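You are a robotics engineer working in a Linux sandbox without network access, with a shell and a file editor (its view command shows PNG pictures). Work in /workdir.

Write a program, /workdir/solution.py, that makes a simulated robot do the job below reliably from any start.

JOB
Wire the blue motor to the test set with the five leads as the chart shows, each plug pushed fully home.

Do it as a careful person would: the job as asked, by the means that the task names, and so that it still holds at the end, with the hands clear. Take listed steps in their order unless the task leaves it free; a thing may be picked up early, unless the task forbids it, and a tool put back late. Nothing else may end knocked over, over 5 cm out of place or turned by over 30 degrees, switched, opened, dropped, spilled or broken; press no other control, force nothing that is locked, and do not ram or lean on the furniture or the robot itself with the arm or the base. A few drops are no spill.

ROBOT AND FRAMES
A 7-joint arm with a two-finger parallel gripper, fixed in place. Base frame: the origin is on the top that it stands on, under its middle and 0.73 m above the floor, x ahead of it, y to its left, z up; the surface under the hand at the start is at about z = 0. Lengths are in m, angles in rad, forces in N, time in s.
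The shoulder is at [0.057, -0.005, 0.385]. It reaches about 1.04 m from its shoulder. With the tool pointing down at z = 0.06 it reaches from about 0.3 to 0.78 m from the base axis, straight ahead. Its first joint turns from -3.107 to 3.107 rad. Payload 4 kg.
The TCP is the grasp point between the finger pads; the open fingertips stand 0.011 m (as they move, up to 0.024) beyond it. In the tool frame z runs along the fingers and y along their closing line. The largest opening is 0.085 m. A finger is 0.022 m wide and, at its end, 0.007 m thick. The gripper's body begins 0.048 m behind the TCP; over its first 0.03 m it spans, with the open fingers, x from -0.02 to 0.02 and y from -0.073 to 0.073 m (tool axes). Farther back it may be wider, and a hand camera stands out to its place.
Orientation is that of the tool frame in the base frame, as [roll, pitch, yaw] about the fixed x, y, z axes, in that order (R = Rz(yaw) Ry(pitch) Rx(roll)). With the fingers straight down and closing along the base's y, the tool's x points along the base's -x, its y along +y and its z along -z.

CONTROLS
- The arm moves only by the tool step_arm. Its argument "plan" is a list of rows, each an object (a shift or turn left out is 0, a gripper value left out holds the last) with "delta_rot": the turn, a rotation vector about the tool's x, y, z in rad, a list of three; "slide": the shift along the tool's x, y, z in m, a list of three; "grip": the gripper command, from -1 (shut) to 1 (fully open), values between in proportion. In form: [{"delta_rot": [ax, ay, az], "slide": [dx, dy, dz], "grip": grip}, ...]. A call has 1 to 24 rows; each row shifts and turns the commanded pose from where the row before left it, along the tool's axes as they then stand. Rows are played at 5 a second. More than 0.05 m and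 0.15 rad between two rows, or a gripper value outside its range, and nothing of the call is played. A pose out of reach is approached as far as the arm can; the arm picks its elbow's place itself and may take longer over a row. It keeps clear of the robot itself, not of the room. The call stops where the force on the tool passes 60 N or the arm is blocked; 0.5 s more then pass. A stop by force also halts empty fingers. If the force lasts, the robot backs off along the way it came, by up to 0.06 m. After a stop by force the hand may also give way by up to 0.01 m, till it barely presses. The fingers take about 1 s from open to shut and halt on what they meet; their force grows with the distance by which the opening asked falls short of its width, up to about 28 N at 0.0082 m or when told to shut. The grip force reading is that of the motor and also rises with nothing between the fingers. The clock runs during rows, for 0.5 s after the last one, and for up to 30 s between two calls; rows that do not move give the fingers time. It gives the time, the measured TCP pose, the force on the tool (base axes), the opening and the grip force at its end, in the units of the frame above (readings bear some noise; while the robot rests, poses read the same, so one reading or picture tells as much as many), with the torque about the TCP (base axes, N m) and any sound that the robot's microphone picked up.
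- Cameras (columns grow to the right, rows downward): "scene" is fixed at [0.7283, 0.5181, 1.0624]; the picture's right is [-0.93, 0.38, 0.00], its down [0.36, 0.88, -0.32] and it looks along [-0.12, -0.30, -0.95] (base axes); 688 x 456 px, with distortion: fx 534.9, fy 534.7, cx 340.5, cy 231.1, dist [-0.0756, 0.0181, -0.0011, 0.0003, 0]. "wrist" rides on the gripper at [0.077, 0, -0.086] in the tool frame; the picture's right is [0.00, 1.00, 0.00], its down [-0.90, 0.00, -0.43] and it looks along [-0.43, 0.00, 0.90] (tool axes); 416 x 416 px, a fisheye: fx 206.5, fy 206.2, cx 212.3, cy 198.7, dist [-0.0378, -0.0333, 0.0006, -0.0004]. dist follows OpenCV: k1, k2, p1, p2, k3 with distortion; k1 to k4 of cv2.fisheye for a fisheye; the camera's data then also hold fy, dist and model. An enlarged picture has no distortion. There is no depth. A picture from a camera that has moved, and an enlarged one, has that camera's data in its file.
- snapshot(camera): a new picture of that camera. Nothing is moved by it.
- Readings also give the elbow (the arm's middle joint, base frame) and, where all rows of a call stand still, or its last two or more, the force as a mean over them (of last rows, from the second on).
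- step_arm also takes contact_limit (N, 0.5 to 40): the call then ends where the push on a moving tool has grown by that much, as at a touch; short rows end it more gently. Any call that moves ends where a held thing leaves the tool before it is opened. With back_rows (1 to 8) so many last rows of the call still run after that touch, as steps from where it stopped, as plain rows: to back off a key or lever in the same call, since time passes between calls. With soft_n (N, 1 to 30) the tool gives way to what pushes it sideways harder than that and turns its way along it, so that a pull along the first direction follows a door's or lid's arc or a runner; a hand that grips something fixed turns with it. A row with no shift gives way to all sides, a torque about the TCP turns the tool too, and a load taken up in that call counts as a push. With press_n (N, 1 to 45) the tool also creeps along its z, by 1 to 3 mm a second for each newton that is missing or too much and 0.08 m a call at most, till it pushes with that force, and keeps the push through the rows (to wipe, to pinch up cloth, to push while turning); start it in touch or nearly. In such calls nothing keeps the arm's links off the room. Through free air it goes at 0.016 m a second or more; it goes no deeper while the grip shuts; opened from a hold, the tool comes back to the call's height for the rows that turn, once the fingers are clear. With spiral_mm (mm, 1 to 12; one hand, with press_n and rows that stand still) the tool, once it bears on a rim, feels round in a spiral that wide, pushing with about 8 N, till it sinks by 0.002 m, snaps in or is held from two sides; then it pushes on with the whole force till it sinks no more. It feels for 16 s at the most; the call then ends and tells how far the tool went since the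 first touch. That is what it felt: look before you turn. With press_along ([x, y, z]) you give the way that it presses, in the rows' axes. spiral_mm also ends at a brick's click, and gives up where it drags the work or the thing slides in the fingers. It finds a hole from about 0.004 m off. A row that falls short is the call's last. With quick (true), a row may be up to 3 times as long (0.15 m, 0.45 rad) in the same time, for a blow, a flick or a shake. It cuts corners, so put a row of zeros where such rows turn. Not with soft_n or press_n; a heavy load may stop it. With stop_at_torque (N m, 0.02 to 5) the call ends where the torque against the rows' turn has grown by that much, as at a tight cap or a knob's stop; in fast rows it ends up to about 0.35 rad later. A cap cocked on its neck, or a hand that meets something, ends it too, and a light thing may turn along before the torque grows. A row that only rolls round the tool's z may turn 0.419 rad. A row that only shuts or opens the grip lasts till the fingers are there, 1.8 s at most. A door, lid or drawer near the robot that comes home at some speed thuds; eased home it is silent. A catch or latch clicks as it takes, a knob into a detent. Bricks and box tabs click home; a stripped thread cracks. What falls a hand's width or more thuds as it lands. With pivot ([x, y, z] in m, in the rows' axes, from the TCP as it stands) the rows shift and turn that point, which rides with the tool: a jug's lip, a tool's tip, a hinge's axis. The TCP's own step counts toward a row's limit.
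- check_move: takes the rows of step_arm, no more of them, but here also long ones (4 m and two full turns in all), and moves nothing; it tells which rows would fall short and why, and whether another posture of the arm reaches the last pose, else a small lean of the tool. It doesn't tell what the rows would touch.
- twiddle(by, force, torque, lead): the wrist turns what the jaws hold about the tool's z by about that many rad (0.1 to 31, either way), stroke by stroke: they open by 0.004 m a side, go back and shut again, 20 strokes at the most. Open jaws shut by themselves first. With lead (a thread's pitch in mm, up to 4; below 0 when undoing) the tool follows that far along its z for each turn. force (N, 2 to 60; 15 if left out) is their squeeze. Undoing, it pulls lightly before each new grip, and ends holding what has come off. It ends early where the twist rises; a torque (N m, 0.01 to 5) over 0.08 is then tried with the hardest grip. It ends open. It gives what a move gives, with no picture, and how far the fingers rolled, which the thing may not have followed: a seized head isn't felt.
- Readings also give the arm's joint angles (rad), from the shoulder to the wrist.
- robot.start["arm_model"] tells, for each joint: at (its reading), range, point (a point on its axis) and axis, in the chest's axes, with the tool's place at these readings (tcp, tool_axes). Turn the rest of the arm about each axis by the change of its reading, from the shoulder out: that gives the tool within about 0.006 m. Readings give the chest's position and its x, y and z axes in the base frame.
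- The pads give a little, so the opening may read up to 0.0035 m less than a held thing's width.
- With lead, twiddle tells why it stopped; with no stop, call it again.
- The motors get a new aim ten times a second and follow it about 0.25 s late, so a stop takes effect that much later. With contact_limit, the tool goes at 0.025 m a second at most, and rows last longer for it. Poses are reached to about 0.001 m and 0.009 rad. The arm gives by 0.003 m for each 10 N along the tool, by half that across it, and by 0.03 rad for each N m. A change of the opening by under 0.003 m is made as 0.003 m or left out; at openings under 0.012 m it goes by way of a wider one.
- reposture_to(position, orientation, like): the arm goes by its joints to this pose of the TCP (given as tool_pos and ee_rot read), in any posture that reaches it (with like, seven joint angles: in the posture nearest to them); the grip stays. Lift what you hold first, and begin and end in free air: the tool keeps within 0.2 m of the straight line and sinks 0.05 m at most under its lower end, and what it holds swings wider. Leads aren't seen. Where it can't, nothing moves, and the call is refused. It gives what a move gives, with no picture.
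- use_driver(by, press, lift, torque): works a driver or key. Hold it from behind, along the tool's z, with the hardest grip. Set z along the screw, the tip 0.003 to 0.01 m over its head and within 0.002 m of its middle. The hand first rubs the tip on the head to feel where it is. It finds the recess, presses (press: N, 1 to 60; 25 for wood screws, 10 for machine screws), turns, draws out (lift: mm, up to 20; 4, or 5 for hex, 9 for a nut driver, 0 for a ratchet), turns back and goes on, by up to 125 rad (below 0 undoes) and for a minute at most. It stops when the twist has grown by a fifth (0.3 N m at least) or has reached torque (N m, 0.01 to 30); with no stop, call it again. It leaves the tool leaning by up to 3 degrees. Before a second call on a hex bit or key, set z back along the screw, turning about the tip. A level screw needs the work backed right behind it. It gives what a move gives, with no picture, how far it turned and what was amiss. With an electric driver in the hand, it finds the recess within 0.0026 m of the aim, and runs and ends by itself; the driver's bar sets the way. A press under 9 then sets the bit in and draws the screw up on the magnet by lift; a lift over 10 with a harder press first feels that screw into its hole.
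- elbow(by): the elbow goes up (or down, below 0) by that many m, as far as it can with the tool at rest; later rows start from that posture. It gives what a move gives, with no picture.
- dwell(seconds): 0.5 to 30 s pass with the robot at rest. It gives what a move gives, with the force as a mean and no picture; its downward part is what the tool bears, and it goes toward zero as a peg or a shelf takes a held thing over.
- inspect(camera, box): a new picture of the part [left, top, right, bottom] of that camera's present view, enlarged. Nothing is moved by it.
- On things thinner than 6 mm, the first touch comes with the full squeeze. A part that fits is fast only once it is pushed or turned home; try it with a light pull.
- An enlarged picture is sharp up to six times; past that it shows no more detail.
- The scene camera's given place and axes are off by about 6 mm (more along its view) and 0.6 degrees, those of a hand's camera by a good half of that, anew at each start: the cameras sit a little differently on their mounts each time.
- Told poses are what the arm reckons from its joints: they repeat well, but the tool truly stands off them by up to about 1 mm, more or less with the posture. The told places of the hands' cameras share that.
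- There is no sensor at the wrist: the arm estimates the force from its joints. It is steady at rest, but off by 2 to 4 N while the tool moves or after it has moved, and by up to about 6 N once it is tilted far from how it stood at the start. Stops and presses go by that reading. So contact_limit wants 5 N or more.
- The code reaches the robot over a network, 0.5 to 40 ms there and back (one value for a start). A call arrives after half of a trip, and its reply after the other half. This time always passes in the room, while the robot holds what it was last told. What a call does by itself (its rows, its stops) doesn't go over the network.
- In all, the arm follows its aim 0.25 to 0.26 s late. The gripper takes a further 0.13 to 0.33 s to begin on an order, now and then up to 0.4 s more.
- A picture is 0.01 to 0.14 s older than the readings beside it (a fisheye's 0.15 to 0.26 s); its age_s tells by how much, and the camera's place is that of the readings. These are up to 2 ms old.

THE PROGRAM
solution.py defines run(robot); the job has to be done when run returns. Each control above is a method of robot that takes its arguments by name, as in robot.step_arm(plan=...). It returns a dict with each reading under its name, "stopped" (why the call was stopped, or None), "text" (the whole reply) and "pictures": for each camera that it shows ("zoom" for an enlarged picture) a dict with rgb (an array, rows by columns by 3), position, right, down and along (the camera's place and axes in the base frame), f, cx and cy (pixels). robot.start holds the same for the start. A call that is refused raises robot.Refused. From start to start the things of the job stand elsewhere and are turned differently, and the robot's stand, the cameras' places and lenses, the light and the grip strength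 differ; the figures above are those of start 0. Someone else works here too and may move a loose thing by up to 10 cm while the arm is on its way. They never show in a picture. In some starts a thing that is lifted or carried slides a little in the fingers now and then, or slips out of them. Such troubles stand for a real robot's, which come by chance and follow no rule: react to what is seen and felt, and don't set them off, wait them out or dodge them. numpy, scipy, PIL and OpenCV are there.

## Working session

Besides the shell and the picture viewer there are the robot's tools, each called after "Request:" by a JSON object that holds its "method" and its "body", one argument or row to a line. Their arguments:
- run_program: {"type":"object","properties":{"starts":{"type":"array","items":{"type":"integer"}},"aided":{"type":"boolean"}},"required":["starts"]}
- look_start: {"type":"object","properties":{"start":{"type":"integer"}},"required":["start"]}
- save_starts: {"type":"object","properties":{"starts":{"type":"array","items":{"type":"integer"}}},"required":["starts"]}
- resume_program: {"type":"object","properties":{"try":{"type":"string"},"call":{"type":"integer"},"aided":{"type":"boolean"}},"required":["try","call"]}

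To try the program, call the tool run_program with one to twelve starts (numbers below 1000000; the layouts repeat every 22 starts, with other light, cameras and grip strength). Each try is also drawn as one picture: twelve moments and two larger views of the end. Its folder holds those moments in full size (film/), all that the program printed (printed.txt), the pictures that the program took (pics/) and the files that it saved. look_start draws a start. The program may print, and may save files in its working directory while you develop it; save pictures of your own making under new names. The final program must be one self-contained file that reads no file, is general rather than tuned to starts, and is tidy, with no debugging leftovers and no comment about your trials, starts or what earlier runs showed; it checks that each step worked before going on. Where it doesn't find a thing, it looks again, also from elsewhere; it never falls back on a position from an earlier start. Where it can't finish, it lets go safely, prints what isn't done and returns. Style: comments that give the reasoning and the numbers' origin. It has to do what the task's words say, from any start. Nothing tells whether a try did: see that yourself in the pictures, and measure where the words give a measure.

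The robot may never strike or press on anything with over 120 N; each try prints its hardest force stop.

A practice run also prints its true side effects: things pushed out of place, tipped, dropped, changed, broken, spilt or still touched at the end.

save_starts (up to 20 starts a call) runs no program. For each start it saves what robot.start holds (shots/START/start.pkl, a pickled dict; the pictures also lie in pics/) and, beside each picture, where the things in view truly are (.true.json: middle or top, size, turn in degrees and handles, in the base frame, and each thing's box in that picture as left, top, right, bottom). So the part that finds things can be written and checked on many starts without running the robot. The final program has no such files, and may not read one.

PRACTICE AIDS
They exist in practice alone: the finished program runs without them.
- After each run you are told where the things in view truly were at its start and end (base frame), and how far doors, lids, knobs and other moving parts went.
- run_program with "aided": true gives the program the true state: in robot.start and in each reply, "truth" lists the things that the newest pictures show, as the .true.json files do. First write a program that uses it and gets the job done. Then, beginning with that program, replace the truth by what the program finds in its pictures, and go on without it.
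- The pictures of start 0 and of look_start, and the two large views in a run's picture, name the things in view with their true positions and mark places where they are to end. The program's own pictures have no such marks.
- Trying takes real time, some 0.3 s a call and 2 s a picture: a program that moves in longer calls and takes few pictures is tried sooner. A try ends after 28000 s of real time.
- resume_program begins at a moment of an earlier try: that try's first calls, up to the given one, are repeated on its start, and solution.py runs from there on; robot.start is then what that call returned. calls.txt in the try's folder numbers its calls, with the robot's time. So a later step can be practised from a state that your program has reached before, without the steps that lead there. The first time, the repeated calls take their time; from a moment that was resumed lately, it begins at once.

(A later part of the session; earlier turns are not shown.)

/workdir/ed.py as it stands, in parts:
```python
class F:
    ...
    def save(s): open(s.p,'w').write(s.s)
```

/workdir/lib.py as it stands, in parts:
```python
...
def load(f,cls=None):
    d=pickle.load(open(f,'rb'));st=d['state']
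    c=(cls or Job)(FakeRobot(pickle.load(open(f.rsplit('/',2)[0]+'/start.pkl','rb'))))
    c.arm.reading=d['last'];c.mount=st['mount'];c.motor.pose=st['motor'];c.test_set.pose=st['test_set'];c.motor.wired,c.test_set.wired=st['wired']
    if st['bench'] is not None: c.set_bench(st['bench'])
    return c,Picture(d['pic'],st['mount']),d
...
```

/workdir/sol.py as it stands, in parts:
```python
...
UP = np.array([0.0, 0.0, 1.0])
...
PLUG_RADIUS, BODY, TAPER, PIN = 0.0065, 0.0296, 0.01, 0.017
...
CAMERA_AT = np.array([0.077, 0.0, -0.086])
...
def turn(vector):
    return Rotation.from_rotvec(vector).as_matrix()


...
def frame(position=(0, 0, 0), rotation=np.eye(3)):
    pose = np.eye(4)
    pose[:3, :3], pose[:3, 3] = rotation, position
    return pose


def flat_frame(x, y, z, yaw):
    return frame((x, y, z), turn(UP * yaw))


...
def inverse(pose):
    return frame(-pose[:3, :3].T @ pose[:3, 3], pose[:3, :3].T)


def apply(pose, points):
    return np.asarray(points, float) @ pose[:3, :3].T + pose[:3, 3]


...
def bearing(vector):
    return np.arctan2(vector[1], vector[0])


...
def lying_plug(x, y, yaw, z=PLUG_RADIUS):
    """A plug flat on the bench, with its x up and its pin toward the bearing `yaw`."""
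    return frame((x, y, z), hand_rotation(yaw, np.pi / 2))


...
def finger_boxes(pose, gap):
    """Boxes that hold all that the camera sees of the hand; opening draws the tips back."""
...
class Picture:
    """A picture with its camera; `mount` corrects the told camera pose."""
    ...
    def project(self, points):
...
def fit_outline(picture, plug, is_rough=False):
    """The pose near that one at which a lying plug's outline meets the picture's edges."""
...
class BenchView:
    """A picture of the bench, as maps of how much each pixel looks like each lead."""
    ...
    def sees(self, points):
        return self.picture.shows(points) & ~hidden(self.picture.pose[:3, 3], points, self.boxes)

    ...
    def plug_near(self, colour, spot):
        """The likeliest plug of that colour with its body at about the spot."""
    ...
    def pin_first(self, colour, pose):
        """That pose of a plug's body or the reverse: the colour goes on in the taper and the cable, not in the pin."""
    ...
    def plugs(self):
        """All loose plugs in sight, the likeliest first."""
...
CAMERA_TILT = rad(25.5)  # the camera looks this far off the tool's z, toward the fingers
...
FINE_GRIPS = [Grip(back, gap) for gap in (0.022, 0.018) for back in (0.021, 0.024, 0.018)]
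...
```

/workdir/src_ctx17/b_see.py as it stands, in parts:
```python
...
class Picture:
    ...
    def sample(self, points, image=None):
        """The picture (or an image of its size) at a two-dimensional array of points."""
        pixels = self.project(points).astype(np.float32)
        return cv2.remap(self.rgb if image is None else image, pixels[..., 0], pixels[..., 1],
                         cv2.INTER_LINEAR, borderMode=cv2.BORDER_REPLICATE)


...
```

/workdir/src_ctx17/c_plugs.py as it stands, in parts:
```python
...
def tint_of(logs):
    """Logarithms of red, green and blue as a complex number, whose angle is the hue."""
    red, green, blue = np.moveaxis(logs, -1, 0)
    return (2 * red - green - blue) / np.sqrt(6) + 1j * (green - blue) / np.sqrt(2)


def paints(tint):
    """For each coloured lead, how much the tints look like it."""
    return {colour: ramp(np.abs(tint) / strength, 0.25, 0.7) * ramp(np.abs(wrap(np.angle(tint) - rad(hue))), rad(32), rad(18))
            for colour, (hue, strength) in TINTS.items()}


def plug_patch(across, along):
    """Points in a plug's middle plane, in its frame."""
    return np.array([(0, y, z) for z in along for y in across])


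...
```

```bash
cd /workdir; cat src/c_plugs.py
```

```text
# ---------------------------------------------------------------- finding plugs

# Hue (degrees) and strength of each lead's colour, as log ratios to the grey bench;
# in these terms light and colour cast drop out.
TINTS = {"red": (1, 0.75), "yellow": (56, 0.85), "green": (131, 0.43), "blue": (-143, 0.71)}
BODY_MIDDLE = np.array([0.0, 0.0, -BODY / 2])


def ramp(value, zero, one):
    return np.clip((value - zero) / (one - zero), 0, 1).astype(np.float32)


def tint_of(logs):
    """Logarithms of red, green and blue as a complex number, whose angle is the hue."""
    red, green, blue = np.moveaxis(logs, -1, 0)
    return (2 * red - green - blue) / np.sqrt(6) + 1j * (green - blue) / np.sqrt(2)


def paints(tint):
    """For each coloured lead, how much the tints look like it."""
    return {colour: ramp(np.abs(tint) / strength, 0.25, 0.7) * ramp(np.abs(wrap(np.angle(tint) - rad(hue))), rad(32), rad(18))
            for colour, (hue, strength) in TINTS.items()}


def plug_patch(across, along):
    """Points in a plug's middle plane, in its frame."""
    return np.array([(0, y, z) for z in along for y in across])


def hidden(eye, points, boxes):
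    """Which of the points lie behind one of the boxes."""
    covered = np.zeros(np.shape(points)[:-1], bool)
    for box in boxes:
        start = apply(inverse(box.pose), eye)
        sight = apply(inverse(box.pose), points) - start + 1e-9
        a, b = (-box.half - start) / sight, (box.half - start) / sight
        covered |= np.maximum(np.minimum(a, b).max(-1), 0) < np.minimum(np.maximum(a, b).min(-1), 1)
    return covered


def climb(score, reach, rounds):
    """The small motion (shifts, rotation vector) with the best score, on ever finer grids."""
    reach = np.array(reach, float)
    grid = np.array(list(itertools.product(*[np.linspace(-1, 1, 5) if r else [0] for r in reach])))
    best = np.zeros(6)
    for level in range(rounds):
        trials = best + grid * reach / 2 ** level
        best = trials[score(trials).argmax()]
    return best


def moved(plug, changes, points):
    """Points of a plug, for each of several small motions about its body's middle."""
    turned = (points - BODY_MIDDLE) @ turn(changes[:, 3:]).transpose(0, 2, 1)
    return apply(plug, turned + BODY_MIDDLE + changes[:, None, :3])


def after(plug, change):
    return plug @ frame(BODY_MIDDLE) @ nudge(change) @ frame(-BODY_MIDDLE)


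def outline(plug, eye):
    """Sixteen points each on the body's two sides and two rims as seen from `eye`, and directions across them."""
    eye = apply(inverse(plug), eye)
    angles = np.arange(8) * np.pi / 4 + np.pi / 8
    angles = angles[np.argsort(wrap(angles - bearing(eye)))]
    corners = np.c_[np.cos(angles), np.sin(angles), np.zeros(8)] * PLUG_RADIUS / np.cos(np.pi / 8)
    aside = wrap(bearing((eye - corners).T) - bearing(eye))
    first, last = aside.argmax(), aside.argmin()
    sides = [corners[k] - UP * back for k in (first, last) for back in np.linspace(0.002, BODY - 0.002, 16)]
    near, far = corners[first:last + 1], np.vstack([corners[last:], corners[:first + 1]])
    # From behind, the near half of the front rim is the outline; from in front, the far half.
    rims = [rim[int(k)] + k % 1 * (rim[int(k) + 1] - rim[int(k)])
            for rim in (near if eye[2] < 0 else far, near - UP * BODY) for k in np.linspace(0.03, 0.97, 16) * (len(rim) - 1)]
    return np.array(sides + rims), np.repeat([np.cross(UP, eye) / np.hypot(*eye[:2]), UP], 32, axis=0)


def fit_outline(picture, plug, is_rough=False):
    """The pose near that one at which a lying plug's outline meets the picture's edges."""
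    def score(changes):
        one, other = (picture.sample(moved(plug, changes, points + side * width * across), smooth) for side in (-1, 1))
        # The root keeps a few strong foreign edges from outvoting the many right ones.
        strengths = np.sqrt(np.linalg.norm(one - other, axis=2)).reshape(len(changes), 4, -1).mean(2)
        return np.log(strengths + 0.3) @ (1.5, 1.5, 1.0, 1.0)

    pixel = np.linalg.norm(plug[:3, 3] - picture.pose[:3, 3]) / picture.focal[0]
    for width, part in ((max(0.0008, 1.5 * pixel), 1.0), (max(0.0003, 1.5 * pixel), 0.3)):
        points, across = outline(plug, picture.pose[:3, 3])
        smooth = cv2.GaussianBlur(np.sqrt(picture.rgb), (0, 0), 0.6 * width / pixel)
        if is_rough and part == 1.0:        # shadows can put the pose from colours 0.005 m and 25 degrees off
            shifts = np.linspace(-0.005, 0.005, 11)
            trials = np.array([(0, y, z, yaw, 0, 0) for y in shifts for z in shifts for yaw in rad(np.arange(-28, 29, 3.5))])
            plug = after(plug, trials[score(trials).argmax()])
        plug = after(plug, climb(score, part * np.array([0, 0.0015, 0.0025, 0.06, 0, 0]), 4))
    return plug


# What shows of a held plug, as (radius, z, half the arc in degrees): the pin's tip, the lit
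# middle and the whole of the body's front rim, its rear rim and the taper's two steps.
RIMS = [(0.0011, PIN, 50), (PLUG_RADIUS, 0.0, 13), (PLUG_RADIUS, 0.0, 55), (PLUG_RADIUS, -BODY, 50),
        (0.0038, -0.0327, 50), (0.0029, -0.0398, 50)]


def fit_held(picture, plug):
    """Where a plug really is that should be at that pose between the pads, and how well it fits.

    The pads leave it free to slide and to swing in their plane.  The camera lies in that
    plane, so it sees the swing only in the spacing of the rims.
    """
    arcs = [(radius, z, rad(np.linspace(-half, half, 8))) for radius, z, half in RIMS]
    edges = [np.c_[radius * np.cos(arc), radius * np.sin(arc), np.full(8, z)] for radius, z, arc in arcs]
    # The sides of the pin and of the body's front; farther back they mirror in the pads.
    edges += [np.c_[np.zeros(8), np.tile([-radius, radius], 4), np.linspace(*span, 8)]
              for radius, span in ((0.002, (0.005, 0.013)), (PLUG_RADIUS, (-0.006, -0.001)))]
    across = np.repeat([UP] * len(RIMS) + [(0, 1, 0)] * 2, 8, axis=0)
    eye = apply(inverse(plug), picture.pose[:3, 3]) - BODY_MIDDLE
    tip, lever = plug @ frame(UP * PIN), PIN + 0.021        # from the tip to the grip point

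    def shifts(changes):
        """The tip's shifts; x stands for the line of sight, which makes the unknowns independent."""
        return changes[:, :3] + changes[:, :1] * UP * eye[2] / eye[0]

    def score(changes, width, count=len(edges)):
        smooth = cv2.GaussianBlur(np.sqrt(picture.rgb), (0, 0), 0.6 * width * picture.focal[0] / np.linalg.norm(eye))
        sides = [(np.vstack(edges) - UP * PIN + side * width * across)[:8 * count] for side in (-1, 1)]
        one, other = (picture.sample(apply(tip, points @ turn(changes[:, 3:]).transpose(0, 2, 1) + shifts(changes)[:, None]),
                                     smooth) for points in sides)
        strengths = np.sqrt(np.linalg.norm(one - other, axis=2)).reshape(len(changes), count, 8).mean(2)
        # Logarithms ask for every edge at once.  Of equal fits, the least slide and swing win.
        slide, swing = changes[:, 0] - lever * changes[:, 4], changes[:, 4]
        return np.log(strengths + 0.3).sum(1) - 0.3 * (slide / 0.004) ** 2 - 0.3 * np.abs(swing) / rad(10)

    trials = np.array([(slide + lever * swing, 0, along, 0, swing, 0) for slide in np.arange(-0.003, 0.0061, 0.001)
                       for along in np.arange(-0.018, 0.009, 0.0003) for swing in rad(np.arange(-21, 22, 1.5))])
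    best = trials[score(trials, 0.0003, len(RIMS)).argmax()]
    best = best + climb(lambda changes: score(best + changes, 0.0003), (0.0008, 0.0015, 0.0002, 0, rad(2), 0), 2)
    best = best + climb(lambda changes: score(best + changes, 0.0002), (0.0006, 0.0003, 0.0002, 0, rad(1.5), 0), 3)
    return tip @ frame(shifts(best[None])[0], turn(best[3:])) @ frame(-UP * PIN), score(best[None], 0.0002)[0]


def is_draped(picture, plug, colour):
    """Whether another lead's cable hides a held plug's pin from the camera, over 0.002 m or so."""
    pin = apply(plug, plug_patch((-0.0012, 0.0, 0.0012), np.arange(0.0, PIN - 0.002, 0.0005))).reshape(-1, 3, 3)
    # The pads are grey, so they tell the colour cast.
    pads = apply(plug, plug_patch((-0.011, -0.009, 0.009, 0.011), np.linspace(-0.025, -0.01, 6)))
    grey = np.median(picture.sample(pads[None])[0], axis=0)
    return any(np.convolve(paint.min(1), np.ones(4) / 4).max() > 0.3
               for other, paint in paints(tint_of(np.log((picture.sample(pin) + 4) / (grey + 4)))).items() if other != colour)


class Plug:
    """A plug that lies loose, and the view in which it was seen."""

    def __init__(self, colour, pose, likeness, view):
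        self.colour, self.pose, self.likeness, self.view = colour, pose, likeness, view
        self.middle = apply(pose, BODY_MIDDLE)
        self.yaw = bearing(pose[:3, 2])

    def boxes(self):
        return [Box(self.pose, (-PLUG_RADIUS, -PLUG_RADIUS, -BODY - 0.002), (PLUG_RADIUS, PLUG_RADIUS, 0)),
                Box(self.pose, (-PLUG_RADIUS, -0.003, -BODY - TAPER), (0.003, 0.003, PIN))]


class BenchView:
    """A picture of the bench, as maps of how much each pixel looks like each lead."""

    def __init__(self, picture, centre, radius, bench, boxes):
        self.picture, self.bench, self.boxes = picture, bench, boxes
        self.grid = plane_grid(frame((*centre[:2], PLUG_RADIUS)), radius, radius, 0.002)
        self.in_sight = self.sees(self.grid)
        # The bench is the lightest large thing there; the floor and shadows are darker.
        colours = picture.sample(self.grid)[self.in_sight]
        colours = colours if len(colours) > 100 else picture.rgb.reshape(-1, 3)
        colours = colours[np.argsort(colours.sum(1))]
        white = np.median(colours[len(colours) * 7 // 10:len(colours) * 19 // 20], axis=0)
        logs = np.log((cv2.GaussianBlur(picture.rgb, (0, 0), 0.6) + 4) / (white + 4))
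        tint = tint_of(logs)
        self.paint = paints(tint)
        # Black is told from shadow by being narrow: darker than all within 0.01 m of it.
        dark = -logs.mean(2) * ramp(np.abs(tint), 0.33, 0.2)
        width = 2 * round(0.01 * picture.focal[0] / np.linalg.norm(picture.pose[:3, 3] - centre)) + 1
        narrow = cv2.morphologyEx(dark.astype(np.float32), cv2.MORPH_TOPHAT, np.ones((width, width)))
        self.paint["black"] = ramp(narrow, 0.2, 0.75)
        # The shadow beside a plug is narrow too, but stays under 1.0, where sharp black has 1.3 or more.
        self.solid = dict(self.paint, black=self.paint["black"] * ramp(dark, 0.9, 1.25))
        self.dark = ramp(dark, 0.5, 1.0)

    def sees(self, points):
        return self.picture.shows(points) & ~hidden(self.picture.pose[:3, 3], points, self.boxes)

    def shares(self, colour, plug, changes):
        """The share of that colour in the body's two halves, and in four patches round it."""
        along = np.linspace(-BODY + 0.003, -0.003, 8)
        patches = [plug_patch([y], along) for y in (-0.004, 0.004, -0.0105, 0.0105)]
        patches += [plug_patch([-0.006, -0.005, 0.005, 0.006], z) for z in ((0.005, 0.008), (-0.036, -0.038))]
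        paint = self.picture.sample(moved(plug, changes, np.vstack(patches)), self.paint[colour])
        return paint.reshape(len(changes), 6, -1).mean(2)

    def plug_near(self, colour, spot):
        """The likeliest plug of that colour with its body at about the spot."""
        def contrast(changes):
            shares = self.shares(colour, pose, changes)
            return shares[:, :2].mean(1) - shares[:, 2:].mean(1)

        pose = lying_plug(*spot[:2], 0.0) @ frame(-BODY_MIDDLE)
        shifts = np.arange(-0.009, 0.01, 0.003)
        coarse = np.array([(0, y, z, yaw, 0, 0) for y in shifts for z in shifts for yaw in rad(np.arange(0, 180, 15))])
        pose = after(pose, coarse[contrast(coarse).argmax()])
        pose = after(pose, climb(contrast, (0, 0.002, 0.004, 0.15, 0, 0), 3))
        shares = self.shares(colour, pose, np.zeros((1, 6)))[0]
        return Plug(colour, self.pin_first(colour, pose), shares[:2].min() - (shares[2:].max() + shares[2:].mean()) / 2, self)

    def pin_first(self, colour, pose):
        """That pose of a plug's body or the reverse: the colour goes on in the taper and the cable, not in the pin."""
        ends = np.array([np.zeros(6), (0, 0, 0, np.pi, 0, 0)])
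        taper = plug_patch((-0.001, 0.0, 0.001), -BODY - np.linspace(0.003, 0.014, 10))
        cable = plug_patch(np.linspace(-0.004, 0.004, 7), -BODY - np.linspace(TAPER, 0.028, 10))
        taper, cable = (self.picture.sample(moved(pose, ends, patch), self.paint[colour]).reshape(2, 10, -1)
                        for patch in (taper, cable))
        return after(pose, ends[(taper.min(2) + 0.3 * cable.max(2)).mean(1).argmax()])

    def shows_body(self, colour, pose):
        """Whether a plug's body at that pose has its colour; black counts even where it merges with shadow."""
        body = apply(pose, plug_patch((-0.004, 0.0, 0.004), np.linspace(-BODY + 0.002, -0.002, 10)))
        # One of the three facets in view may glint, which takes the black out of it.
        paint, least = (self.dark, 0.42) if colour == "black" else (self.paint[colour], 0.65)
        return self.picture.sample(body[None], paint).mean() > least

    def plugs(self):
        """All loose plugs in sight, the likeliest first."""
        found = []
        for colour, paint in self.paint.items():
            top = self.picture.sample(self.grid, paint)
            # Blobs as wide as a plug: blurred by 0.005 m, less blurred by 0.014 m.
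            blobs = (cv2.GaussianBlur(top, (0, 0), 2.5) - cv2.GaussianBlur(top, (0, 0), 7)) * self.in_sight
            peaks = (blobs > 0.22) & (blobs == cv2.dilate(blobs, np.ones((7, 7))))
            found += [self.plug_near(colour, spot) for spot in self.grid[peaks][np.argsort(-blobs[peaks])[:16]]]
        plugs = []
        for plug in sorted(found, key=lambda plug: -plug.likeness):
            twin = any(other.colour == plug.colour and np.linalg.norm(other.middle - plug.middle) < 0.035 for other in plugs)
            if plug.likeness > 0.45 and not twin:
                plugs.append(plug)
        return plugs

    def cable(self, plug):
        """Pieces of a plug's cable, each with its distance from the plug's front, as far as it can be followed."""
        point, heading = apply(plug.pose, (0, 0, -BODY - TAPER)) * (1, 1, 0) + UP * CABLE_RADIUS, plug.yaw + np.pi
        bends, step = rad(np.arange(-42, 43, 6)), 0.008
        for back in np.arange(BODY + TAPER + step, 0.3, step):
            ways = np.c_[np.cos(heading + bends), np.sin(heading + bends), np.zeros(len(bends))]
            # Looking 0.02 m ahead bridges the places where other cables cross it.
            paint = self.picture.sample(point + ways[:, None] * np.linspace(0.003, 0.02, 10)[:, None], self.paint[plug.colour])
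            best = (paint.mean(1) - 0.15 * np.abs(bends)).argmax()
            point, heading = point + step * ways[best], heading + bends[best]
            if paint[best].mean() < 0.2 or not self.sees(point):
                return
            yield back, Plug(plug.colour, lying_plug(*point[:2], heading + np.pi, CABLE_RADIUS), paint[best].min(), self)

    def paint_at(self, points, but=None):
        """How much the points look like any lead, or any `but` the one of that colour."""
        paint = np.max([paint for colour, paint in self.solid.items() if colour != but], 0)
        # Beyond the edge there is only the brown floor.
        return self.picture.sample(points, paint) * (apply(inverse(self.bench), points)[..., 1] < -0.005)

    def clutter(self, plug, across, along, but=None):
        """The most lead colour in a patch given in a lying plug's frame."""
        return self.paint_at(apply(plug, plug_patch(across, along))[None], but).max()

    def bare_radius(self, points, but):
        """How far the bench is seen to be bare round the points, but for one lead."""
        bare = self.in_sight & (self.paint_at(self.grid, but) < 0.4)
        radius = cv2.distanceTransform(np.pad(bare, 1).astype(np.uint8), cv2.DIST_L2, 5) * 0.002
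        cells = np.clip(np.round((points - self.grid[0, 0])[..., :2] / 0.002).astype(int) + 1, 0, len(radius) - 1)
        return radius[cells[..., 1], cells[..., 0]]
```

```bash
cd /workdir; cat src/d_job.py
```

```text
# ---------------------------------------------------------------- the workplace

CRUISE_Z = 0.25         # the lowest point of the hand passes over seated cables at this height
CAMERA_TILT = rad(25.5)  # the camera looks this far off the tool's z, toward the fingers


def aloft(pose):
    return shifted(pose, UP * max(0.0, CRUISE_Z - apply(pose, hand_points(0.02))[:, 2].min()))


def view_pose(target, distance, side, tilt, aim):
    """The tool pose that shows the target `aim` above the picture's middle, clear of the fingers."""
    rotation = hand_rotation(side, tilt)
    ray = np.array([np.sin(aim - CAMERA_TILT), 0, np.cos(aim - CAMERA_TILT)])
    return frame(target - rotation @ (CAMERA_AT + distance * ray), rotation)


class Cell:
    """What is known of the workplace, and the ways to look at it."""

    def __init__(self, robot):
        self.robot, self.arm = robot, Arm(robot)
        self.motor, self.test_set = new_motor(), new_test_set()
        self.devices = (self.motor, self.test_set)
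        self.mount = np.eye(4)
        self.lens = robot.start["pictures"]["wrist"]
        self.bench = None       # frame on the front edge, level with the test set: x along it, y outward
        self.backdrop = []
        self.overview, self.loose = None, []

    def obstacles(self):
        boxes = STAND + self.backdrop
        for device in self.devices:
            if device.pose is not None:
                boxes = boxes + device.boxes() + device.plug_boxes()
        return boxes

    def set_bench(self, edge):
        """Lay the bench frame on that edge, and keep the arm off the chart and the wall."""
        self.bench = edge
        # The chart (0.42 m wide, 0.265 m high) stands behind the test set's right half, 0.40 m or more
        # from the edge, and leans back by 33 degrees.
        chart = Box(self.bench @ frame((0, -0.40, 0), turn([rad(33), 0, 0])), (-0.24, -0.1, 0), (0.38, 0, 0.32))
        # The bench is 0.70 m deep.  The elbow is 0.02 m thicker than the links, and strays by 0.04 m.
        self.arm.wall = Box(self.bench, (-2, -2, -1), (2, -0.64, 2))
        self.backdrop = [chart, self.arm.wall]

    def on_bench(self, points):
        """Points in the bench frame."""
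        return apply(inverse(self.bench), points)

    def snapshot(self):
        return Picture(self.robot.snapshot(camera="wrist")["pictures"]["wrist"], self.mount)

    def enlarge(self, points):
        """An enlarged picture of the part of the wrist camera's view that holds the points."""
        # The camera's told place rides with the tool, so the lens's first picture tells the box.
        lens = Picture(self.lens, self.mount)
        lens.pose = self.arm.pose @ frame(CAMERA_AT, turn([0, -CAMERA_TILT, 0]) @ turn(UP * np.pi / 2)) @ self.mount
        # Beyond 125 px from the middle an undistorted picture spends its pixels on the rim.
        pixels = np.clip(lens.project(points), lens.centre - 125, lens.centre + 125)
        middle = (pixels.min(0) + pixels.max(0)) / 2
        half = max(np.ptp(pixels, axis=0).max() / 2, 35)       # six times is the sharpest
        middle = np.clip(middle, lens.centre - 125 + half, lens.centre + 125 - half)
        box = np.round(np.r_[middle - half, middle + half]).astype(int).tolist()
        return Picture(self.robot.inspect(camera="wrist", box=box)["pictures"]["zoom"], self.mount)

    def rise(self):
        above = aloft(self.arm.pose)
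        if apart(self.arm.pose, above)[0] > 0.005:
            self.arm.attempt([above])

    def go_to(self, poses):
        """Take the hand to the first of the poses that it can get to from above."""
        self.rise()
        boxes = self.obstacles() + [BENCH]
        for pose in poses:
            way = [aloft(pose), pose]
            if hand_clearance(boxes, in_steps(way[0], way), self.arm.gap).min() < 0.012:
                continue
            if self.arm.travel(way, boxes):
                self.arm.move([pose])
                self.arm.rest()
                return True
        return False

    def look_down(self, target, distance, side, aim=rad(15)):
        """Put the camera over the target, with its side as near to `side` as the arm allows."""
        return self.go_to(view_pose(target, distance, side + rad(swing), CAMERA_TILT - aim + rad(lean), aim)
                          for lean in (0, 20, -20) for swing in (0, 45, -45, 90, -90, 180))

    def spot(self, device, picture, centre, reach):
        """Take the device's rough pose from a wide picture, if it shows there."""
        score, pose = match_panel(picture, device, centre, reach, rad(np.arange(-180, 180, 6)))
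        # A panel in full view correlates by 0.6 to 0.8, other things by 0.45 at most.
        if score > 0.5:
            device.pose = match_panel(picture, device, pose[:3, 3], 0.02,
                                      bearing(pose[:3, 0]) + rad(np.arange(-6, 6.1, 1.5)))[1]
        return score > 0.5

    def first_views(self):
        """The pictures of the start, then new ones toward the left, away from the wall."""
        yield from (Picture(self.robot.start["pictures"][camera], np.eye(4)) for camera in ("scene", "wrist"))
        for toward, radius in ((15, 0.5), (40, 0.45), (15, 0.35), (25, 0.65)):
            self.look_down(apply(flat_frame(0, 0, 0.1, rad(toward)), (radius, 0, 0)), 0.37, rad(toward))
            yield self.snapshot()

    def find_devices(self):
        """Rough poses of the bench's edge and of both devices."""
        for count, picture in enumerate(self.first_views()):
            found = [device for device in self.devices
                     if device.pose is not None or self.spot(device, picture, np.array([0.45, 0.1, 0.1]), 0.4)]
            if len(found) == 2 or found and count:
                break
        else:
            raise Trouble("neither the motor nor the test set is to be seen")
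        # They stand in a row along the bench, 0.28 m apart and some 0.3 m from its edge.
        row = flat_frame(*found[-1].pose[:2, 3], 0.0, bearing(sum(device.pose[:3, 0] for device in found)))
        row = row @ frame((0.28 * (found[-1] is self.motor), 0, 0))
        if len(found) == 2:
            row = flat_frame(*row[:3, 3], bearing(self.test_set.pose[:3, 3] - self.motor.pose[:3, 3] + 0.4 * row[:3, 0]))
        self.take_edge(Picture(self.robot.start["pictures"]["scene"], np.eye(4)), row @ frame((0, 0.3, 0)))
        for device in self.devices:
            if device.pose is None:
                device.pose = row @ frame((-0.28 * (device is self.motor), 0, device.height))
            self.locate(device)

    def locate(self, device):
        """Look from above for a device within 0.15 m of where it is thought to be."""
        for u, v, side in ((0, 0, 0), (0, 0.05, -90), (0.08, 0.05, 45), (-0.08, 0.05, -45)):
            if (self.look_down(apply(device.pose, (u, v, 0)), 0.3, bearing(self.bench[:3, 0]) + rad(side))
                    and self.spot(device, self.snapshot(), device.pose[:3, 3], 0.15)):
                return
        raise Trouble(f"the {device.name} is not to be seen")

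    def take_edge(self, picture, guess):
        contrast, edge = find_edge(picture, guess)
        edge = edge if contrast > 0.3 else guess      # the true edge has 0.45 or more
        self.set_bench(edge @ frame((apply(inverse(edge), guess[:3, 3])[0], 0, 0)))

    def read_rings(self, device, reach, names):
        """An enlarged picture of those sockets, and the rings found in it."""
        around = np.vstack([plane_grid(device.socket(name), *[0.01 + reach] * 3).reshape(-1, 3) for name in names])
        picture = self.enlarge(around)
        return picture, find_rings(picture, device, names, reach)

    def face(self, device, side, tilt):
        """Point the camera at a device's sockets from that side of it, with the hand at that tilt (degrees)."""
        middle = apply(device.pose, (*np.mean(list(device.sockets.values()), axis=0), 0))
        side = bearing(device.pose[:3, 0]) + rad(side)
        return self.go_to(view_pose(middle, 0.21, side + rad(swing), rad(tilt), rad(10)) for swing in (0, 30, -30))

    def sight(self, device, side, tilt):
        """Fit a device to its free rings.  Returns the picture, the device and the rings; None if they don't show."""
        free = device.free_sockets()
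        if not self.face(device, side, tilt):
            return None
        picture, rings = self.read_rings(device, 0.012, free)
        if len(rings) < max(1, len(free) - 1):
            return None
        pose, misfit = fit_panel(picture, device, rings, np.array([0.01, 0.01, 0.001, 0.005, 0.005, 0.1]))
        if misfit > 0.0004:
            return None
        device.pose = pose
        return picture, device, rings

    def survey(self):
        """Find both devices, measure the camera's mount on their rings, and then the bench's edge."""
        self.find_devices()
        # Views from several sides and slants tell a shifted camera from a shifted device.
        views = [(self.test_set, 0, 20), (self.test_set, -90, -25), (self.test_set, -90, 20),
                 (self.motor, -90, -25), (self.motor, 0, 20), (self.motor, 90, 20), (self.motor, -90, 40)]
        sightings = list(filter(None, itertools.starmap(self.sight, views)))
        if any(sum(seen is device for _, seen, _ in sightings) < 2 for device in self.devices):
            raise Trouble("too few good views of the sockets")
        self.mount, poses = calibrate(sightings)
        for device, pose in poses.items():
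            device.pose = pose
        # The scene camera puts the edge up to 0.025 m off, and plugs lie as near to it as that.
        if self.look_down(apply(self.bench, (-0.15, -0.1, 0)), 0.45, bearing(self.bench[:3, 1]), aim=0.0):
            self.take_edge(self.snapshot(), self.bench)

    def find_again(self, device):
        """Bring the pose of a device up to date; it keeps the old one if nothing better is seen."""
        device.may_have_moved, known = False, device.pose
        with contextlib.suppress(Trouble):
            self.locate(device)
        distance, angle = apart(known, device.pose)
        if distance < 0.006 and angle < rad(4):     # within the error of a wide picture
            device.pose = known
        return self.sight(device, -90, -25) or self.sight(device, -90, 20)

    def check_sockets(self, device):
        """Strike off the sockets that have lost their plug."""
        if device.wired and (self.face(device, -90, -25) or self.face(device, -90, -10)):
            for name, rays in self.read_rings(device, 0.003, list(device.wired))[1].items():
                if len(rays) >= 44:     # of 48; seen aslant, a plug hides a quarter of its ring
                    del device.wired[name]

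    def bench_view(self, picture, centre, radius):
        return BenchView(picture, centre, radius, self.bench, self.obstacles() + finger_boxes(self.arm.pose, self.arm.gap))

    def lookouts(self, device):
        """Places (u, v, camera side) in the bench frame to look down on, the device's own end first."""
        motor = self.on_bench(self.motor.pose[:3, 3])[0]
        ends = [(motor - 0.13, -0.13, np.pi), (0.14, -0.13, 0.0)]
        own, other = ends if device is self.motor else ends[::-1]
        return [own, (motor / 2, -0.17, -np.pi / 2), (own[0], -0.27, own[2]), other, (motor / 2, -0.05, own[2])]

    def overlook(self, u, v, side):
        """Look down on that part of the bench, and note the loose plugs there."""
        centre = apply(self.bench, (u, v, 0))
        if not self.look_down(centre, 0.38, bearing(self.bench[:3, 0]) + side):
            return []
        self.overview = self.bench_view(self.snapshot(), centre, 0.36)
        self.loose = self.overview.plugs()
        return self.loose

    def close_view(self, plug):
        around = plane_grid(frame(plug.middle), 0.045, 0.045, 0.045).reshape(-1, 3)
        return self.bench_view(self.enlarge(around), plug.middle, 0.06)

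    def look_closer(self, plug):
        """The plug as an enlarged picture shows it, or None if there is none after all."""
        view = self.close_view(plug)
        seen = view.plug_near(plug.colour, plug.middle)
        if seen.likeness < 0.35 or not view.sees(seen.middle):
            return None
        pose = view.pin_first(plug.colour, fit_outline(view.picture, seen.pose, is_rough=True))
        return Plug(plug.colour, fit_outline(view.picture, pose), seen.likeness, view)

    def look_along(self, plug):
        """The pieces of a plug's cable, from an enlarged picture in which the fingers hide none of it."""
        middle = apply(plug.pose, (0, 0, -0.13))
        if not self.look_down(middle, 0.36, bearing(-self.bench[:3, 1])):
            return []
        picture = self.enlarge(plane_grid(frame(middle), 0.13, 0.13, 0.13).reshape(-1, 3))
        return list(self.bench_view(picture, middle, 0.13).cable(plug))

    def find_plug(self, colour, device):
        for u, v, side in self.lookouts(device):
            centre = apply(self.bench, (u, v, 0))
            plugs = [plug for plug in self.overlook(u, v, side) if plug.colour == colour]
            # Sure ones first, and of a lead's two plugs the nearer.
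            for plug in sorted(plugs, key=lambda plug: np.linalg.norm(plug.middle - centre) + (plug.likeness < 0.55)):
                camera = self.overview.picture
                if np.abs(camera.project(plug.middle) - camera.centre).max() > 100:
                    self.look_down(plug.middle, 0.38, bearing(self.bench[:3, 0]) + side)
                seen = self.look_closer(plug)
                if seen:
                    self.loose = [other for other in self.loose if other is not plug]
                    return seen
        raise OutOfReach(f"no loose {colour} plug is to be seen")
```

```bash
cd /workdir; cat res.py; cat final.sh; cat stub.sh; cat dbg.sh; grep -n "class Picture" -A48 src/b_see.py; grep -n "def finger_boxes" -A14 src/a_base.py; cat runs/068_start124/pics/1184_zoom.json; cat runs/068_start124/pics/1183_wrist.json
```

```text
from exp import *
def go(rb):
    c=resumed(rb,'062_start52',678);arm=c.arm
    p0=lying_plug(0,0,0);meant=inverse(FINE_GRIPS[0].pose(p0))@p0
    best=min(((apart(c.run_in(c.motor,seat)[-1],arm.pose)[1],lean,seat) for lean,seat in c.seats(c.motor,'U1',meant)),key=lambda t:t[0])
    carry=c.run_in(c.motor,best[2]);c.carry=lambda way:None
    c.trouble_in(c.wire,'red',c.motor,'U1',meant,best[1],carry)
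    c.check_sockets(c.motor);c.rise()
#!/bin/bash
# the program without its development hooks
cd /workdir; ./build.sh
python - <<'PY'
import re
s=open('sol.py').read()
s=s.replace("\n    def debug(self, *a):\n        pass\n","")
s=re.sub(r"(?m)^ *self\.debug\(.*\n","",s)
assert 'debug' not in s
compile(s,'solution.py','exec')
open('solution.py','w').write(s)
print(len(s.splitlines()),'lines')
PY
#!/bin/bash
cd /workdir; ./build.sh; printf "import sys\nsys.path.insert(0,'/workdir')\nfrom exp import run\n" > solution.py
#!/bin/bash
# compact event log; lines of attempts that went straight through are left out unless $2 is set
for d in /workdir/runs/$1; do echo -n "## $(basename $d)"; awk '/^[0-9]/{n=$1} /^DBG/{ if ($2=="rings" || $2=="pressed" && $5==1) next; if ($2=="=====") printf "\n[%s]", n; $1=""; printf "%s;", $0}' $d/log.txt | sed -E "s/===== //; s/ +/ /g; s/\[ /[/g; s/'//g; s/np.float64//g; s/, /,/g; s/test set/set/; s/; the commanded pose is now the measured one//; s/([^0-9])0\./\1./g; s/TROUBLE/!!/g; s/ nogrip [^;]*;//; s/rough \[[^]]*\] \[(\[[^]]*\]),\[[^]]*\],\[[^]]*\]\]/rough\1/; s/(over [^ ]* [^ ]*) \[[^]]*\]/\1/g; s/(circle [A-Za-z]* [^ ]*) \[[^]]*\]/\1/g; s/True/T/g; s/False/F/g" | { if [ -z "$2" ]; then grep -vE '^\[[0-9]+\] [a-z]+ [a-z]+;( rough[^;]*;( slip [^;]*;)+)? (norings; )?over [^;]*; hop [^;]*; push T [^;]*;$'; else cat; fi; }; done
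5:class Picture:
6-    """A picture with its camera; `mount` corrects the told camera pose."""
7-
8-    def __init__(self, data, mount):
9-        self.data, self.rgb = data, data["rgb"].astype(np.float32)
10-        axes = np.array([data["right"], data["down"], data["along"]]).T
11-        self.told = frame(data["position"], Rotation.from_matrix(axes).as_matrix())
12-        self.pose = self.told @ mount
13-        self.focal = np.array([data["f"], data.get("fy", data["f"])])
14-        self.centre = np.array([data["cx"], data["cy"]])
15-
16-    def project(self, points):
17-        local = (np.asarray(points, float) - self.pose[:3, 3]) @ self.pose[:3, :3]
18-        off_axis = np.hypot(local[..., 0], local[..., 1]) + 1e-9
19-        angle = np.arctan2(off_axis, local[..., 2])
20-        # Only the radial terms count here; a fisheye has four, a plain lens two, an enlarged picture none.
21-        is_fisheye = self.data.get("model") == "fisheye"
22-        radius = angle if is_fisheye else np.tan(angle)
23-        radius = radius * np.polyval([*self.data.get("dist", [])[:4 if is_fisheye else 2][::-1], 1], radius ** 2)
24-        radius = np.where(angle < 1.15, radius, 50.0)      # the lens's circle ends at 66 degrees
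25-        return local[..., :2] * (radius / off_axis)[..., None] * self.focal + self.centre
26-
27-    def rays(self, pixels):
28-        """Directions in the camera's frame; for enlarged pictures, which have no distortion."""
29-        return np.c_[(pixels - self.centre) / self.focal, np.ones(len(pixels))]
30-
31-    def shows(self, points):
32-        pixels = self.project(points)
33-        return np.all((pixels > 1) & (pixels < np.array(self.rgb.shape[1::-1]) - 2), axis=-1)
34-
35-    def sample(self, points, image=None):
36-        """The picture (or an image of its size) at a two-dimensional array of points."""
37-        pixels = self.project(points).astype(np.float32)
38-        return cv2.remap(self.rgb if image is None else image, pixels[..., 0], pixels[..., 1],
39-                         cv2.INTER_LINEAR, borderMode=cv2.BORDER_REPLICATE)
40-
41-
42-def plane_grid(pose, half_u, half_v, pitch):
43-    """Points on a frame's x-y plane: columns along its x, rows along its y."""
44-    u, v = np.meshgrid(*[np.arange(-round(h / pitch), round(h / pitch) + 1) * pitch for h in (half_u, half_v)])
45-    return apply(pose, np.dstack([u, v, np.zeros_like(u)]))
46-
47-
48-def meet_plane(camera, rays, plane):
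49-    """Where a camera's rays meet a frame's x-y plane, in that frame."""
50-    local = inverse(plane) @ camera
51-    directions = rays @ local[:3, :3].T
52-    return local[:2, 3] - directions[:, :2] * (local[2, 3] / directions[:, 2:])
53-
181:def finger_boxes(pose, gap):
182-    """Boxes that hold all that the camera sees of the hand; opening draws the tips back."""
183-    tip = TIP_Z + 0.002 - 0.013 * (gap / FULL_GAP) ** 2
184-    blocks = [((-0.013, gap / 2 - 0.002, -0.02), (0.013, gap / 2 + 0.015, tip)),
185-              ((-0.02, gap / 2 - 0.012, -0.09), (0.02, 0.08, tip - 0.036)),
186-              ((-0.03, 0.0, -0.12), (0.03, 0.08, -0.045))]
187-    return [Box(pose @ frame(rotation=turn(UP * half)), low, high) for low, high in blocks for half in (0, np.pi)]
188-
189-
190-def clearance(boxes, points):
191-    return np.min([box.distance(points) for box in boxes], axis=0)
192-
193-
194-def hand_clearance(boxes, poses, gap):
195-    """For each tool pose, the least distance from the hand to the boxes."""
{"position": [0.1865, 0.2871, 0.3801], "right": [0.0072, 1.0, 0.002], "down": [0.9659, -0.0075, 0.2587], "along": [0.2587, 0.0001, -0.9659], "f": 1175.7, "cx": 118.8, "cy": 103.0, "age_s": 0.233}{"position": [0.1866, 0.2871, 0.3801], "right": [0.0072, 1.0, 0.002], "down": [0.9659, -0.0074, 0.2587], "along": [0.2587, 0.0001, -0.9659], "f": 206.5, "cx": 212.3, "cy": 198.7, "fy": 206.2, "dist": [-0.0378, -0.0333, 0.0006, -0.0004], "model": "fisheye", "age_s": 0.212}
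```

```bash
cd /workdir; cat exp.py; cat build.sh; sed -n 1,80p src/a_base.py
```

```text
from sol import *
from rec import *
import glob,json
np.set_printoptions(precision=4,suppress=True,linewidth=200)
def shot(c,centre,half=.25):
    p=Picture(c.robot.start['pictures']['scene'],np.eye(4))
    px=p.project(centre+np.array([(x,y,z) for x in(-half,half) for y in(-half*.56,half*.56) for z in(0,half*.4)]))
    lo=np.maximum(px.min(0),0);hi=np.minimum(px.max(0),(687,455))
    c.robot.inspect(camera='scene',box=np.r_[lo,hi].astype(int).tolist())
class W(Job):
    def debug(s,tag,*a):
        a=list(a)
        if tag=='shot': return shot(s,s.test_set.pose[:3,3]*(1,1,0)+s.bench[:3,1]*.07)
        if tag=='shot2': return shot(s,s.motor.pose[:3,3]+s.bench[:3,1]*.05,.15)
        if tag=='prop': return out('DBG prop',a[0])
        if len(a)>1 and getattr(a[-1],'shape',0)==(4,4):
            if tag=='over': d=(inverse(a[-2])@a[-1])[:3,3]
            else: d=a[-1][:3,3]-a[-2][:3,3]
            a[-2:]=[np.round(d*1000,1)]
        if a and isinstance(a[0],dict): a[0]=[round(float(v),3) for v in a[0].values()]
        out('DBG',tag,*a)
        if tag=='=====' and s.robot.n>s.cut: raise Cut()
    cut=2200
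class Cut(Exception): pass
def resumed(rb,run,n,cls=W):
    rb.start=pickle.load(open(f'/workdir/runs/{run}/start.pkl','rb'));now=rb.last;rb.n=n
    pickle.dump(rb.start,open('start.pkl','wb'))
    f=[f for f in sorted(glob.glob(f'/workdir/runs/{run}/rec/*.pkl')) if int(f[-8:-4])>n][0];st=pickle.load(open(f,'rb'))['state']
    c=cls(rb);c.arm.reading=now;c.mount=st['mount'];c.motor.pose=st['motor'];c.test_set.pose=st['test_set'];c.motor.wired,c.test_set.wired=st['wired'];c.set_bench(st['bench']);rb.job=c
    return c
def run(robot):
    rb=Rec(robot);c=None
    try:
        if robot.start['time_s']>0:
            import res;res.go(rb)
        else:
            c=W(rb);rb.job=c
            c.work()
    except Cut: pass
    finally:
        c=rb.job;out('DBG ===== END',len(c.motor.wired)+len(c.test_set.wired),'t',rb.last['time_s'],'real',round(time.time()-rb.t0))
#!/bin/bash
cd /workdir; cat src/[a-z]_*.py > sol.py
"""Wire the blue motor to the test set with the five leads.

The plugs lie flat but go in upright.  Each is therefore gripped with the hand
leaning back over its cable; a quarter turn later the plug hangs pin down, with
the hand leaning behind the sockets and the cable falling away to the front.
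Everything is found with the wrist camera, whose mount is first measured on the
socket rings.  Poses are 4 x 4 matrices; lengths are in m, angles in rad.
"""
import contextlib
import functools
import itertools

import cv2
import numpy as np
from scipy.optimize import least_squares
from scipy.spatial.transform import Rotation

rad = np.radians
UP = np.array([0.0, 0.0, 1.0])

# The chart: lead colour -> (test set socket, motor socket).  The order suits the motor:
# the hand leans over its back row and toward the test set, so the front row (U2, Z1)
# comes first, and each row is filled from the shaft's side.
CHART = {"black": ("N1", "U2"), "yellow": ("CAP", "Z1"), "green": ("PE", "E"),
         "blue": ("N2", "Z2"), "red": ("L", "U1")}

# Device frames sit in the middle of the socket panel: u (x) along the socket rows,
# v (y) toward the front, z up.  Sizes were measured in enlarged pictures.
MOTOR_SOCKETS = {"U1": (0.038, -0.018), "Z2": (0.0, -0.018), "E": (-0.038, -0.018),
                 "Z1": (0.019, 0.018), "U2": (-0.019, 0.018)}
SET_SOCKETS = {"L": (0.08, 0.037), "N1": (0.04, 0.037), "CAP": (0.0, 0.037),
               "N2": (-0.04, 0.037), "PE": (-0.08, 0.037)}
MOTOR_HEIGHT, SET_HEIGHT = 0.138, 0.070
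RING_RADIUS = 0.0085

# A plug's frame sits on the front face of its eight-sided body, z along the pin.
PLUG_RADIUS, BODY, TAPER, PIN = 0.0065, 0.0296, 0.01, 0.017
CABLE_LENGTH, CABLE_RADIUS = 0.58, 0.002

# Tool frame: the camera is on its +x side.  Nearly shut, the pads end 0.024 m
# beyond the TCP; they are 0.022 m wide and 0.007 m thick there.
TIP_Z, PAD_HALF, PAD_THICK = 0.024, 0.011, 0.007
CAMERA_AT = np.array([0.077, 0.0, -0.086])
FULL_GAP = 0.085
# Angle between tool and pin.  At 42 degrees the hand clears the table by 0.04 m at
# the pick-up, and the camera clears the panel by as much at the socket.
SLANT = rad(42)


class Trouble(Exception):
    """A step didn't work; the caller looks again and makes a new attempt."""


class OutOfReach(Trouble):
    """A plug is hidden or hemmed in, so the same attempt would only fail again."""


# ---------------------------------------------------------------- geometry

def turn(vector):
    return Rotation.from_rotvec(vector).as_matrix()


def rotvec(matrix):
    return Rotation.from_matrix(matrix).as_rotvec()


def frame(position=(0, 0, 0), rotation=np.eye(3)):
    pose = np.eye(4)
    pose[:3, :3], pose[:3, 3] = rotation, position
    return pose


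def flat_frame(x, y, z, yaw):
    return frame((x, y, z), turn(UP * yaw))


def nudge(change):
    """The small motion given by three shifts and a rotation vector."""
    return frame(change[:3], turn(change[3:]))
```

```bash
cd /workdir; ./build.sh; cat > t124.py <<'E'
from sol import *
import json
from PIL import Image
def pic(run,n):
    d=json.load(open(f'runs/{run}/pics/{n}.json'));d['rgb']=np.array(Image.open(f'runs/{run}/pics/{n}.png').convert('RGB'));return Picture(d,np.eye(4))
def tool(p): return p.pose@inverse(frame(CAMERA_AT, turn([0, -CAMERA_TILT, 0]) @ turn(UP * np.pi / 2)))
bench=flat_frame(0.6,0.42,0,0.0)
w,z=pic('068_start124','1183_wrist'),pic('068_start124','1184_zoom')
for gap in (0.025,0.028,0.031):
    boxes=finger_boxes(tool(w),gap)
    ov=BenchView(w,np.array([0.19,0.287,0]),0.36,bench,boxes)
    for p in ov.plugs():
        if p.colour!='red': continue
        v=BenchView(z,p.middle,0.06,bench,boxes)
        s=v.plug_near('red',p.middle)
        pose=v.pin_first('red',fit_outline(z,s.pose,is_rough=True))
        print(gap,p.middle.round(3),np.degrees(p.yaw).round(),round(p.likeness,2),'| close',s.middle.round(3),round(s.likeness,2),v.sees(s.middle),np.degrees(bearing(pose[:3,2])).round(),
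          'ends',ov.sees(apply(p.pose,[(0,0,0.02),(0,0,-0.05)])),v.sees(apply(pose,[(0,0,0.02),(0,0,-0.05)])),z.project(apply(pose,[(0,0,0.017),(0,0,0),(0,0,-BODY)])).round().tolist())
E
python t124.py
```

```text
0.025 [0.324 0.316 0.007] -153.0 0.91 | close [0.322 0.317 0.006] 1.0 True 29.0 ends [ True False] [False  True] [[248.0, 281.0], [225.0, 241.0], [183.0, 169.0]]
0.028 [0.324 0.316 0.007] -153.0 0.91 | close [0.322 0.317 0.006] 1.0 True 29.0 ends [ True False] [False  True] [[248.0, 281.0], [225.0, 241.0], [183.0, 169.0]]
0.031 [0.324 0.316 0.007] -153.0 0.91 | close [0.322 0.317 0.006] 1.0 True 29.0 ends [ True False] [False  True] [[248.0, 281.0], [225.0, 241.0], [183.0, 169.0]]
```

```bash
cd /workdir; cat > scanp.py <<'E'
from sol import *
import json,glob,pickle
from PIL import Image
from multiprocessing import Pool
CAM=frame(CAMERA_AT, turn([0, -CAMERA_TILT, 0]) @ turn(UP * np.pi / 2))
p0=lying_plug(0,0,0);G=FINE_GRIPS[0].pose(p0);meant=inverse(G)@p0
def one(f):
    d=json.load(open(f))
    if abs(d['position'][2]-(G@CAM)[2,3])>0.008: return None
    d['rgb']=np.zeros((2,2,3));p=Picture(d,np.eye(4));t=p.pose@inverse(CAM)
    if abs(t[2,2]-G[2,2])>0.05 or abs(t[2,3]-G[2,3])>0.004: return None
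    return f
if __name__=='__main__':
    fs=[f for r in sorted(glob.glob('runs/0[4-6]*')) for f in glob.glob(r+'/pics/*_zoom.json')]
    print(len(fs))
    with Pool(8) as P: r=[f for f in P.map(one,fs,chunksize=200) if f]
    print(len(r),len({f.split('/')[1] for f in r}));pickle.dump(r,open('regrips.pkl','wb'))
E
time python scanp.py; nproc
```

```text
5198
324 65
2
real	0m3.446s
user	0m1.633s
sys	0m0.396s
```

```bash
cd /workdir; cat > scanq.py <<'E'
from scanp import *
from PIL import ImageDraw
def load(f):
    d=json.load(open(f));d['rgb']=np.array(Image.open(f[:-4]+'png').convert('RGB'));return Picture(d,np.eye(4))
def score(f):
    p=load(f);plug=p.pose@inverse(CAM)@meant
    pads=apply(plug,plug_patch((-0.011,-0.009,0.009,0.011),np.linspace(-0.025,-0.01,6)))
    grey=np.median(p.sample(pads[None])[0],axis=0)
    logs=np.log((cv2.GaussianBlur(p.rgb,(0,0),1)+4)/(grey+4));P=paints(tint_of(logs))
    body=apply(plug,plug_patch((-0.003,0,0.003),np.linspace(-0.02,-0.008,6)))[None]
    own={c:p.sample(body,m).mean() for c,m in P.items()};col=max(own,key=own.get);col=col if own[col]>0.3 else 'black'
    out={}
    for c,m in P.items():
        if c==col: continue
        m=cv2.blur(m,(5,5))
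        ahead=np.array([(-0.0045,y,z) for y in np.linspace(-0.009,0.009,19) for z in np.linspace(-0.008,0.014,12)])
        behind=np.array([(-0.0045,y,z) for y in np.linspace(-0.005,0.005,11) for z in np.linspace(-0.045,-0.028,10)])
        out[c]=(p.sample(apply(plug,ahead)[None],m).max(),p.sample(apply(plug,behind)[None],m).max())
    c=max(out,key=lambda c:sum(out[c]))
    return f,col,c,out[c]
if __name__=='__main__':
    r=[score(f) for f in pickle.load(open('regrips.pkl','rb'))]
    r.sort(key=lambda t:-sum(t[3]))
    W=260;N=32;m=Image.new('RGB',(8*W,W*N//8))
    for i,(f,col,c,s) in enumerate(r[:N]):
        x=Image.open(f[:-4]+'png').convert('RGB');x.thumbnail((W,W));D=ImageDraw.Draw(x)
        D.text((2,2),f"{f.split('/')[1]} {f.split('/')[-1][:-10]}\n{col} {c} {s[0]:.2f} {s[1]:.2f}",fill=(255,255,255));m.paste(x,(W*(i%8),W*(i//8)))
    m.save('v/m.png')
E
python scanq.py
```

```text
(no output)
```

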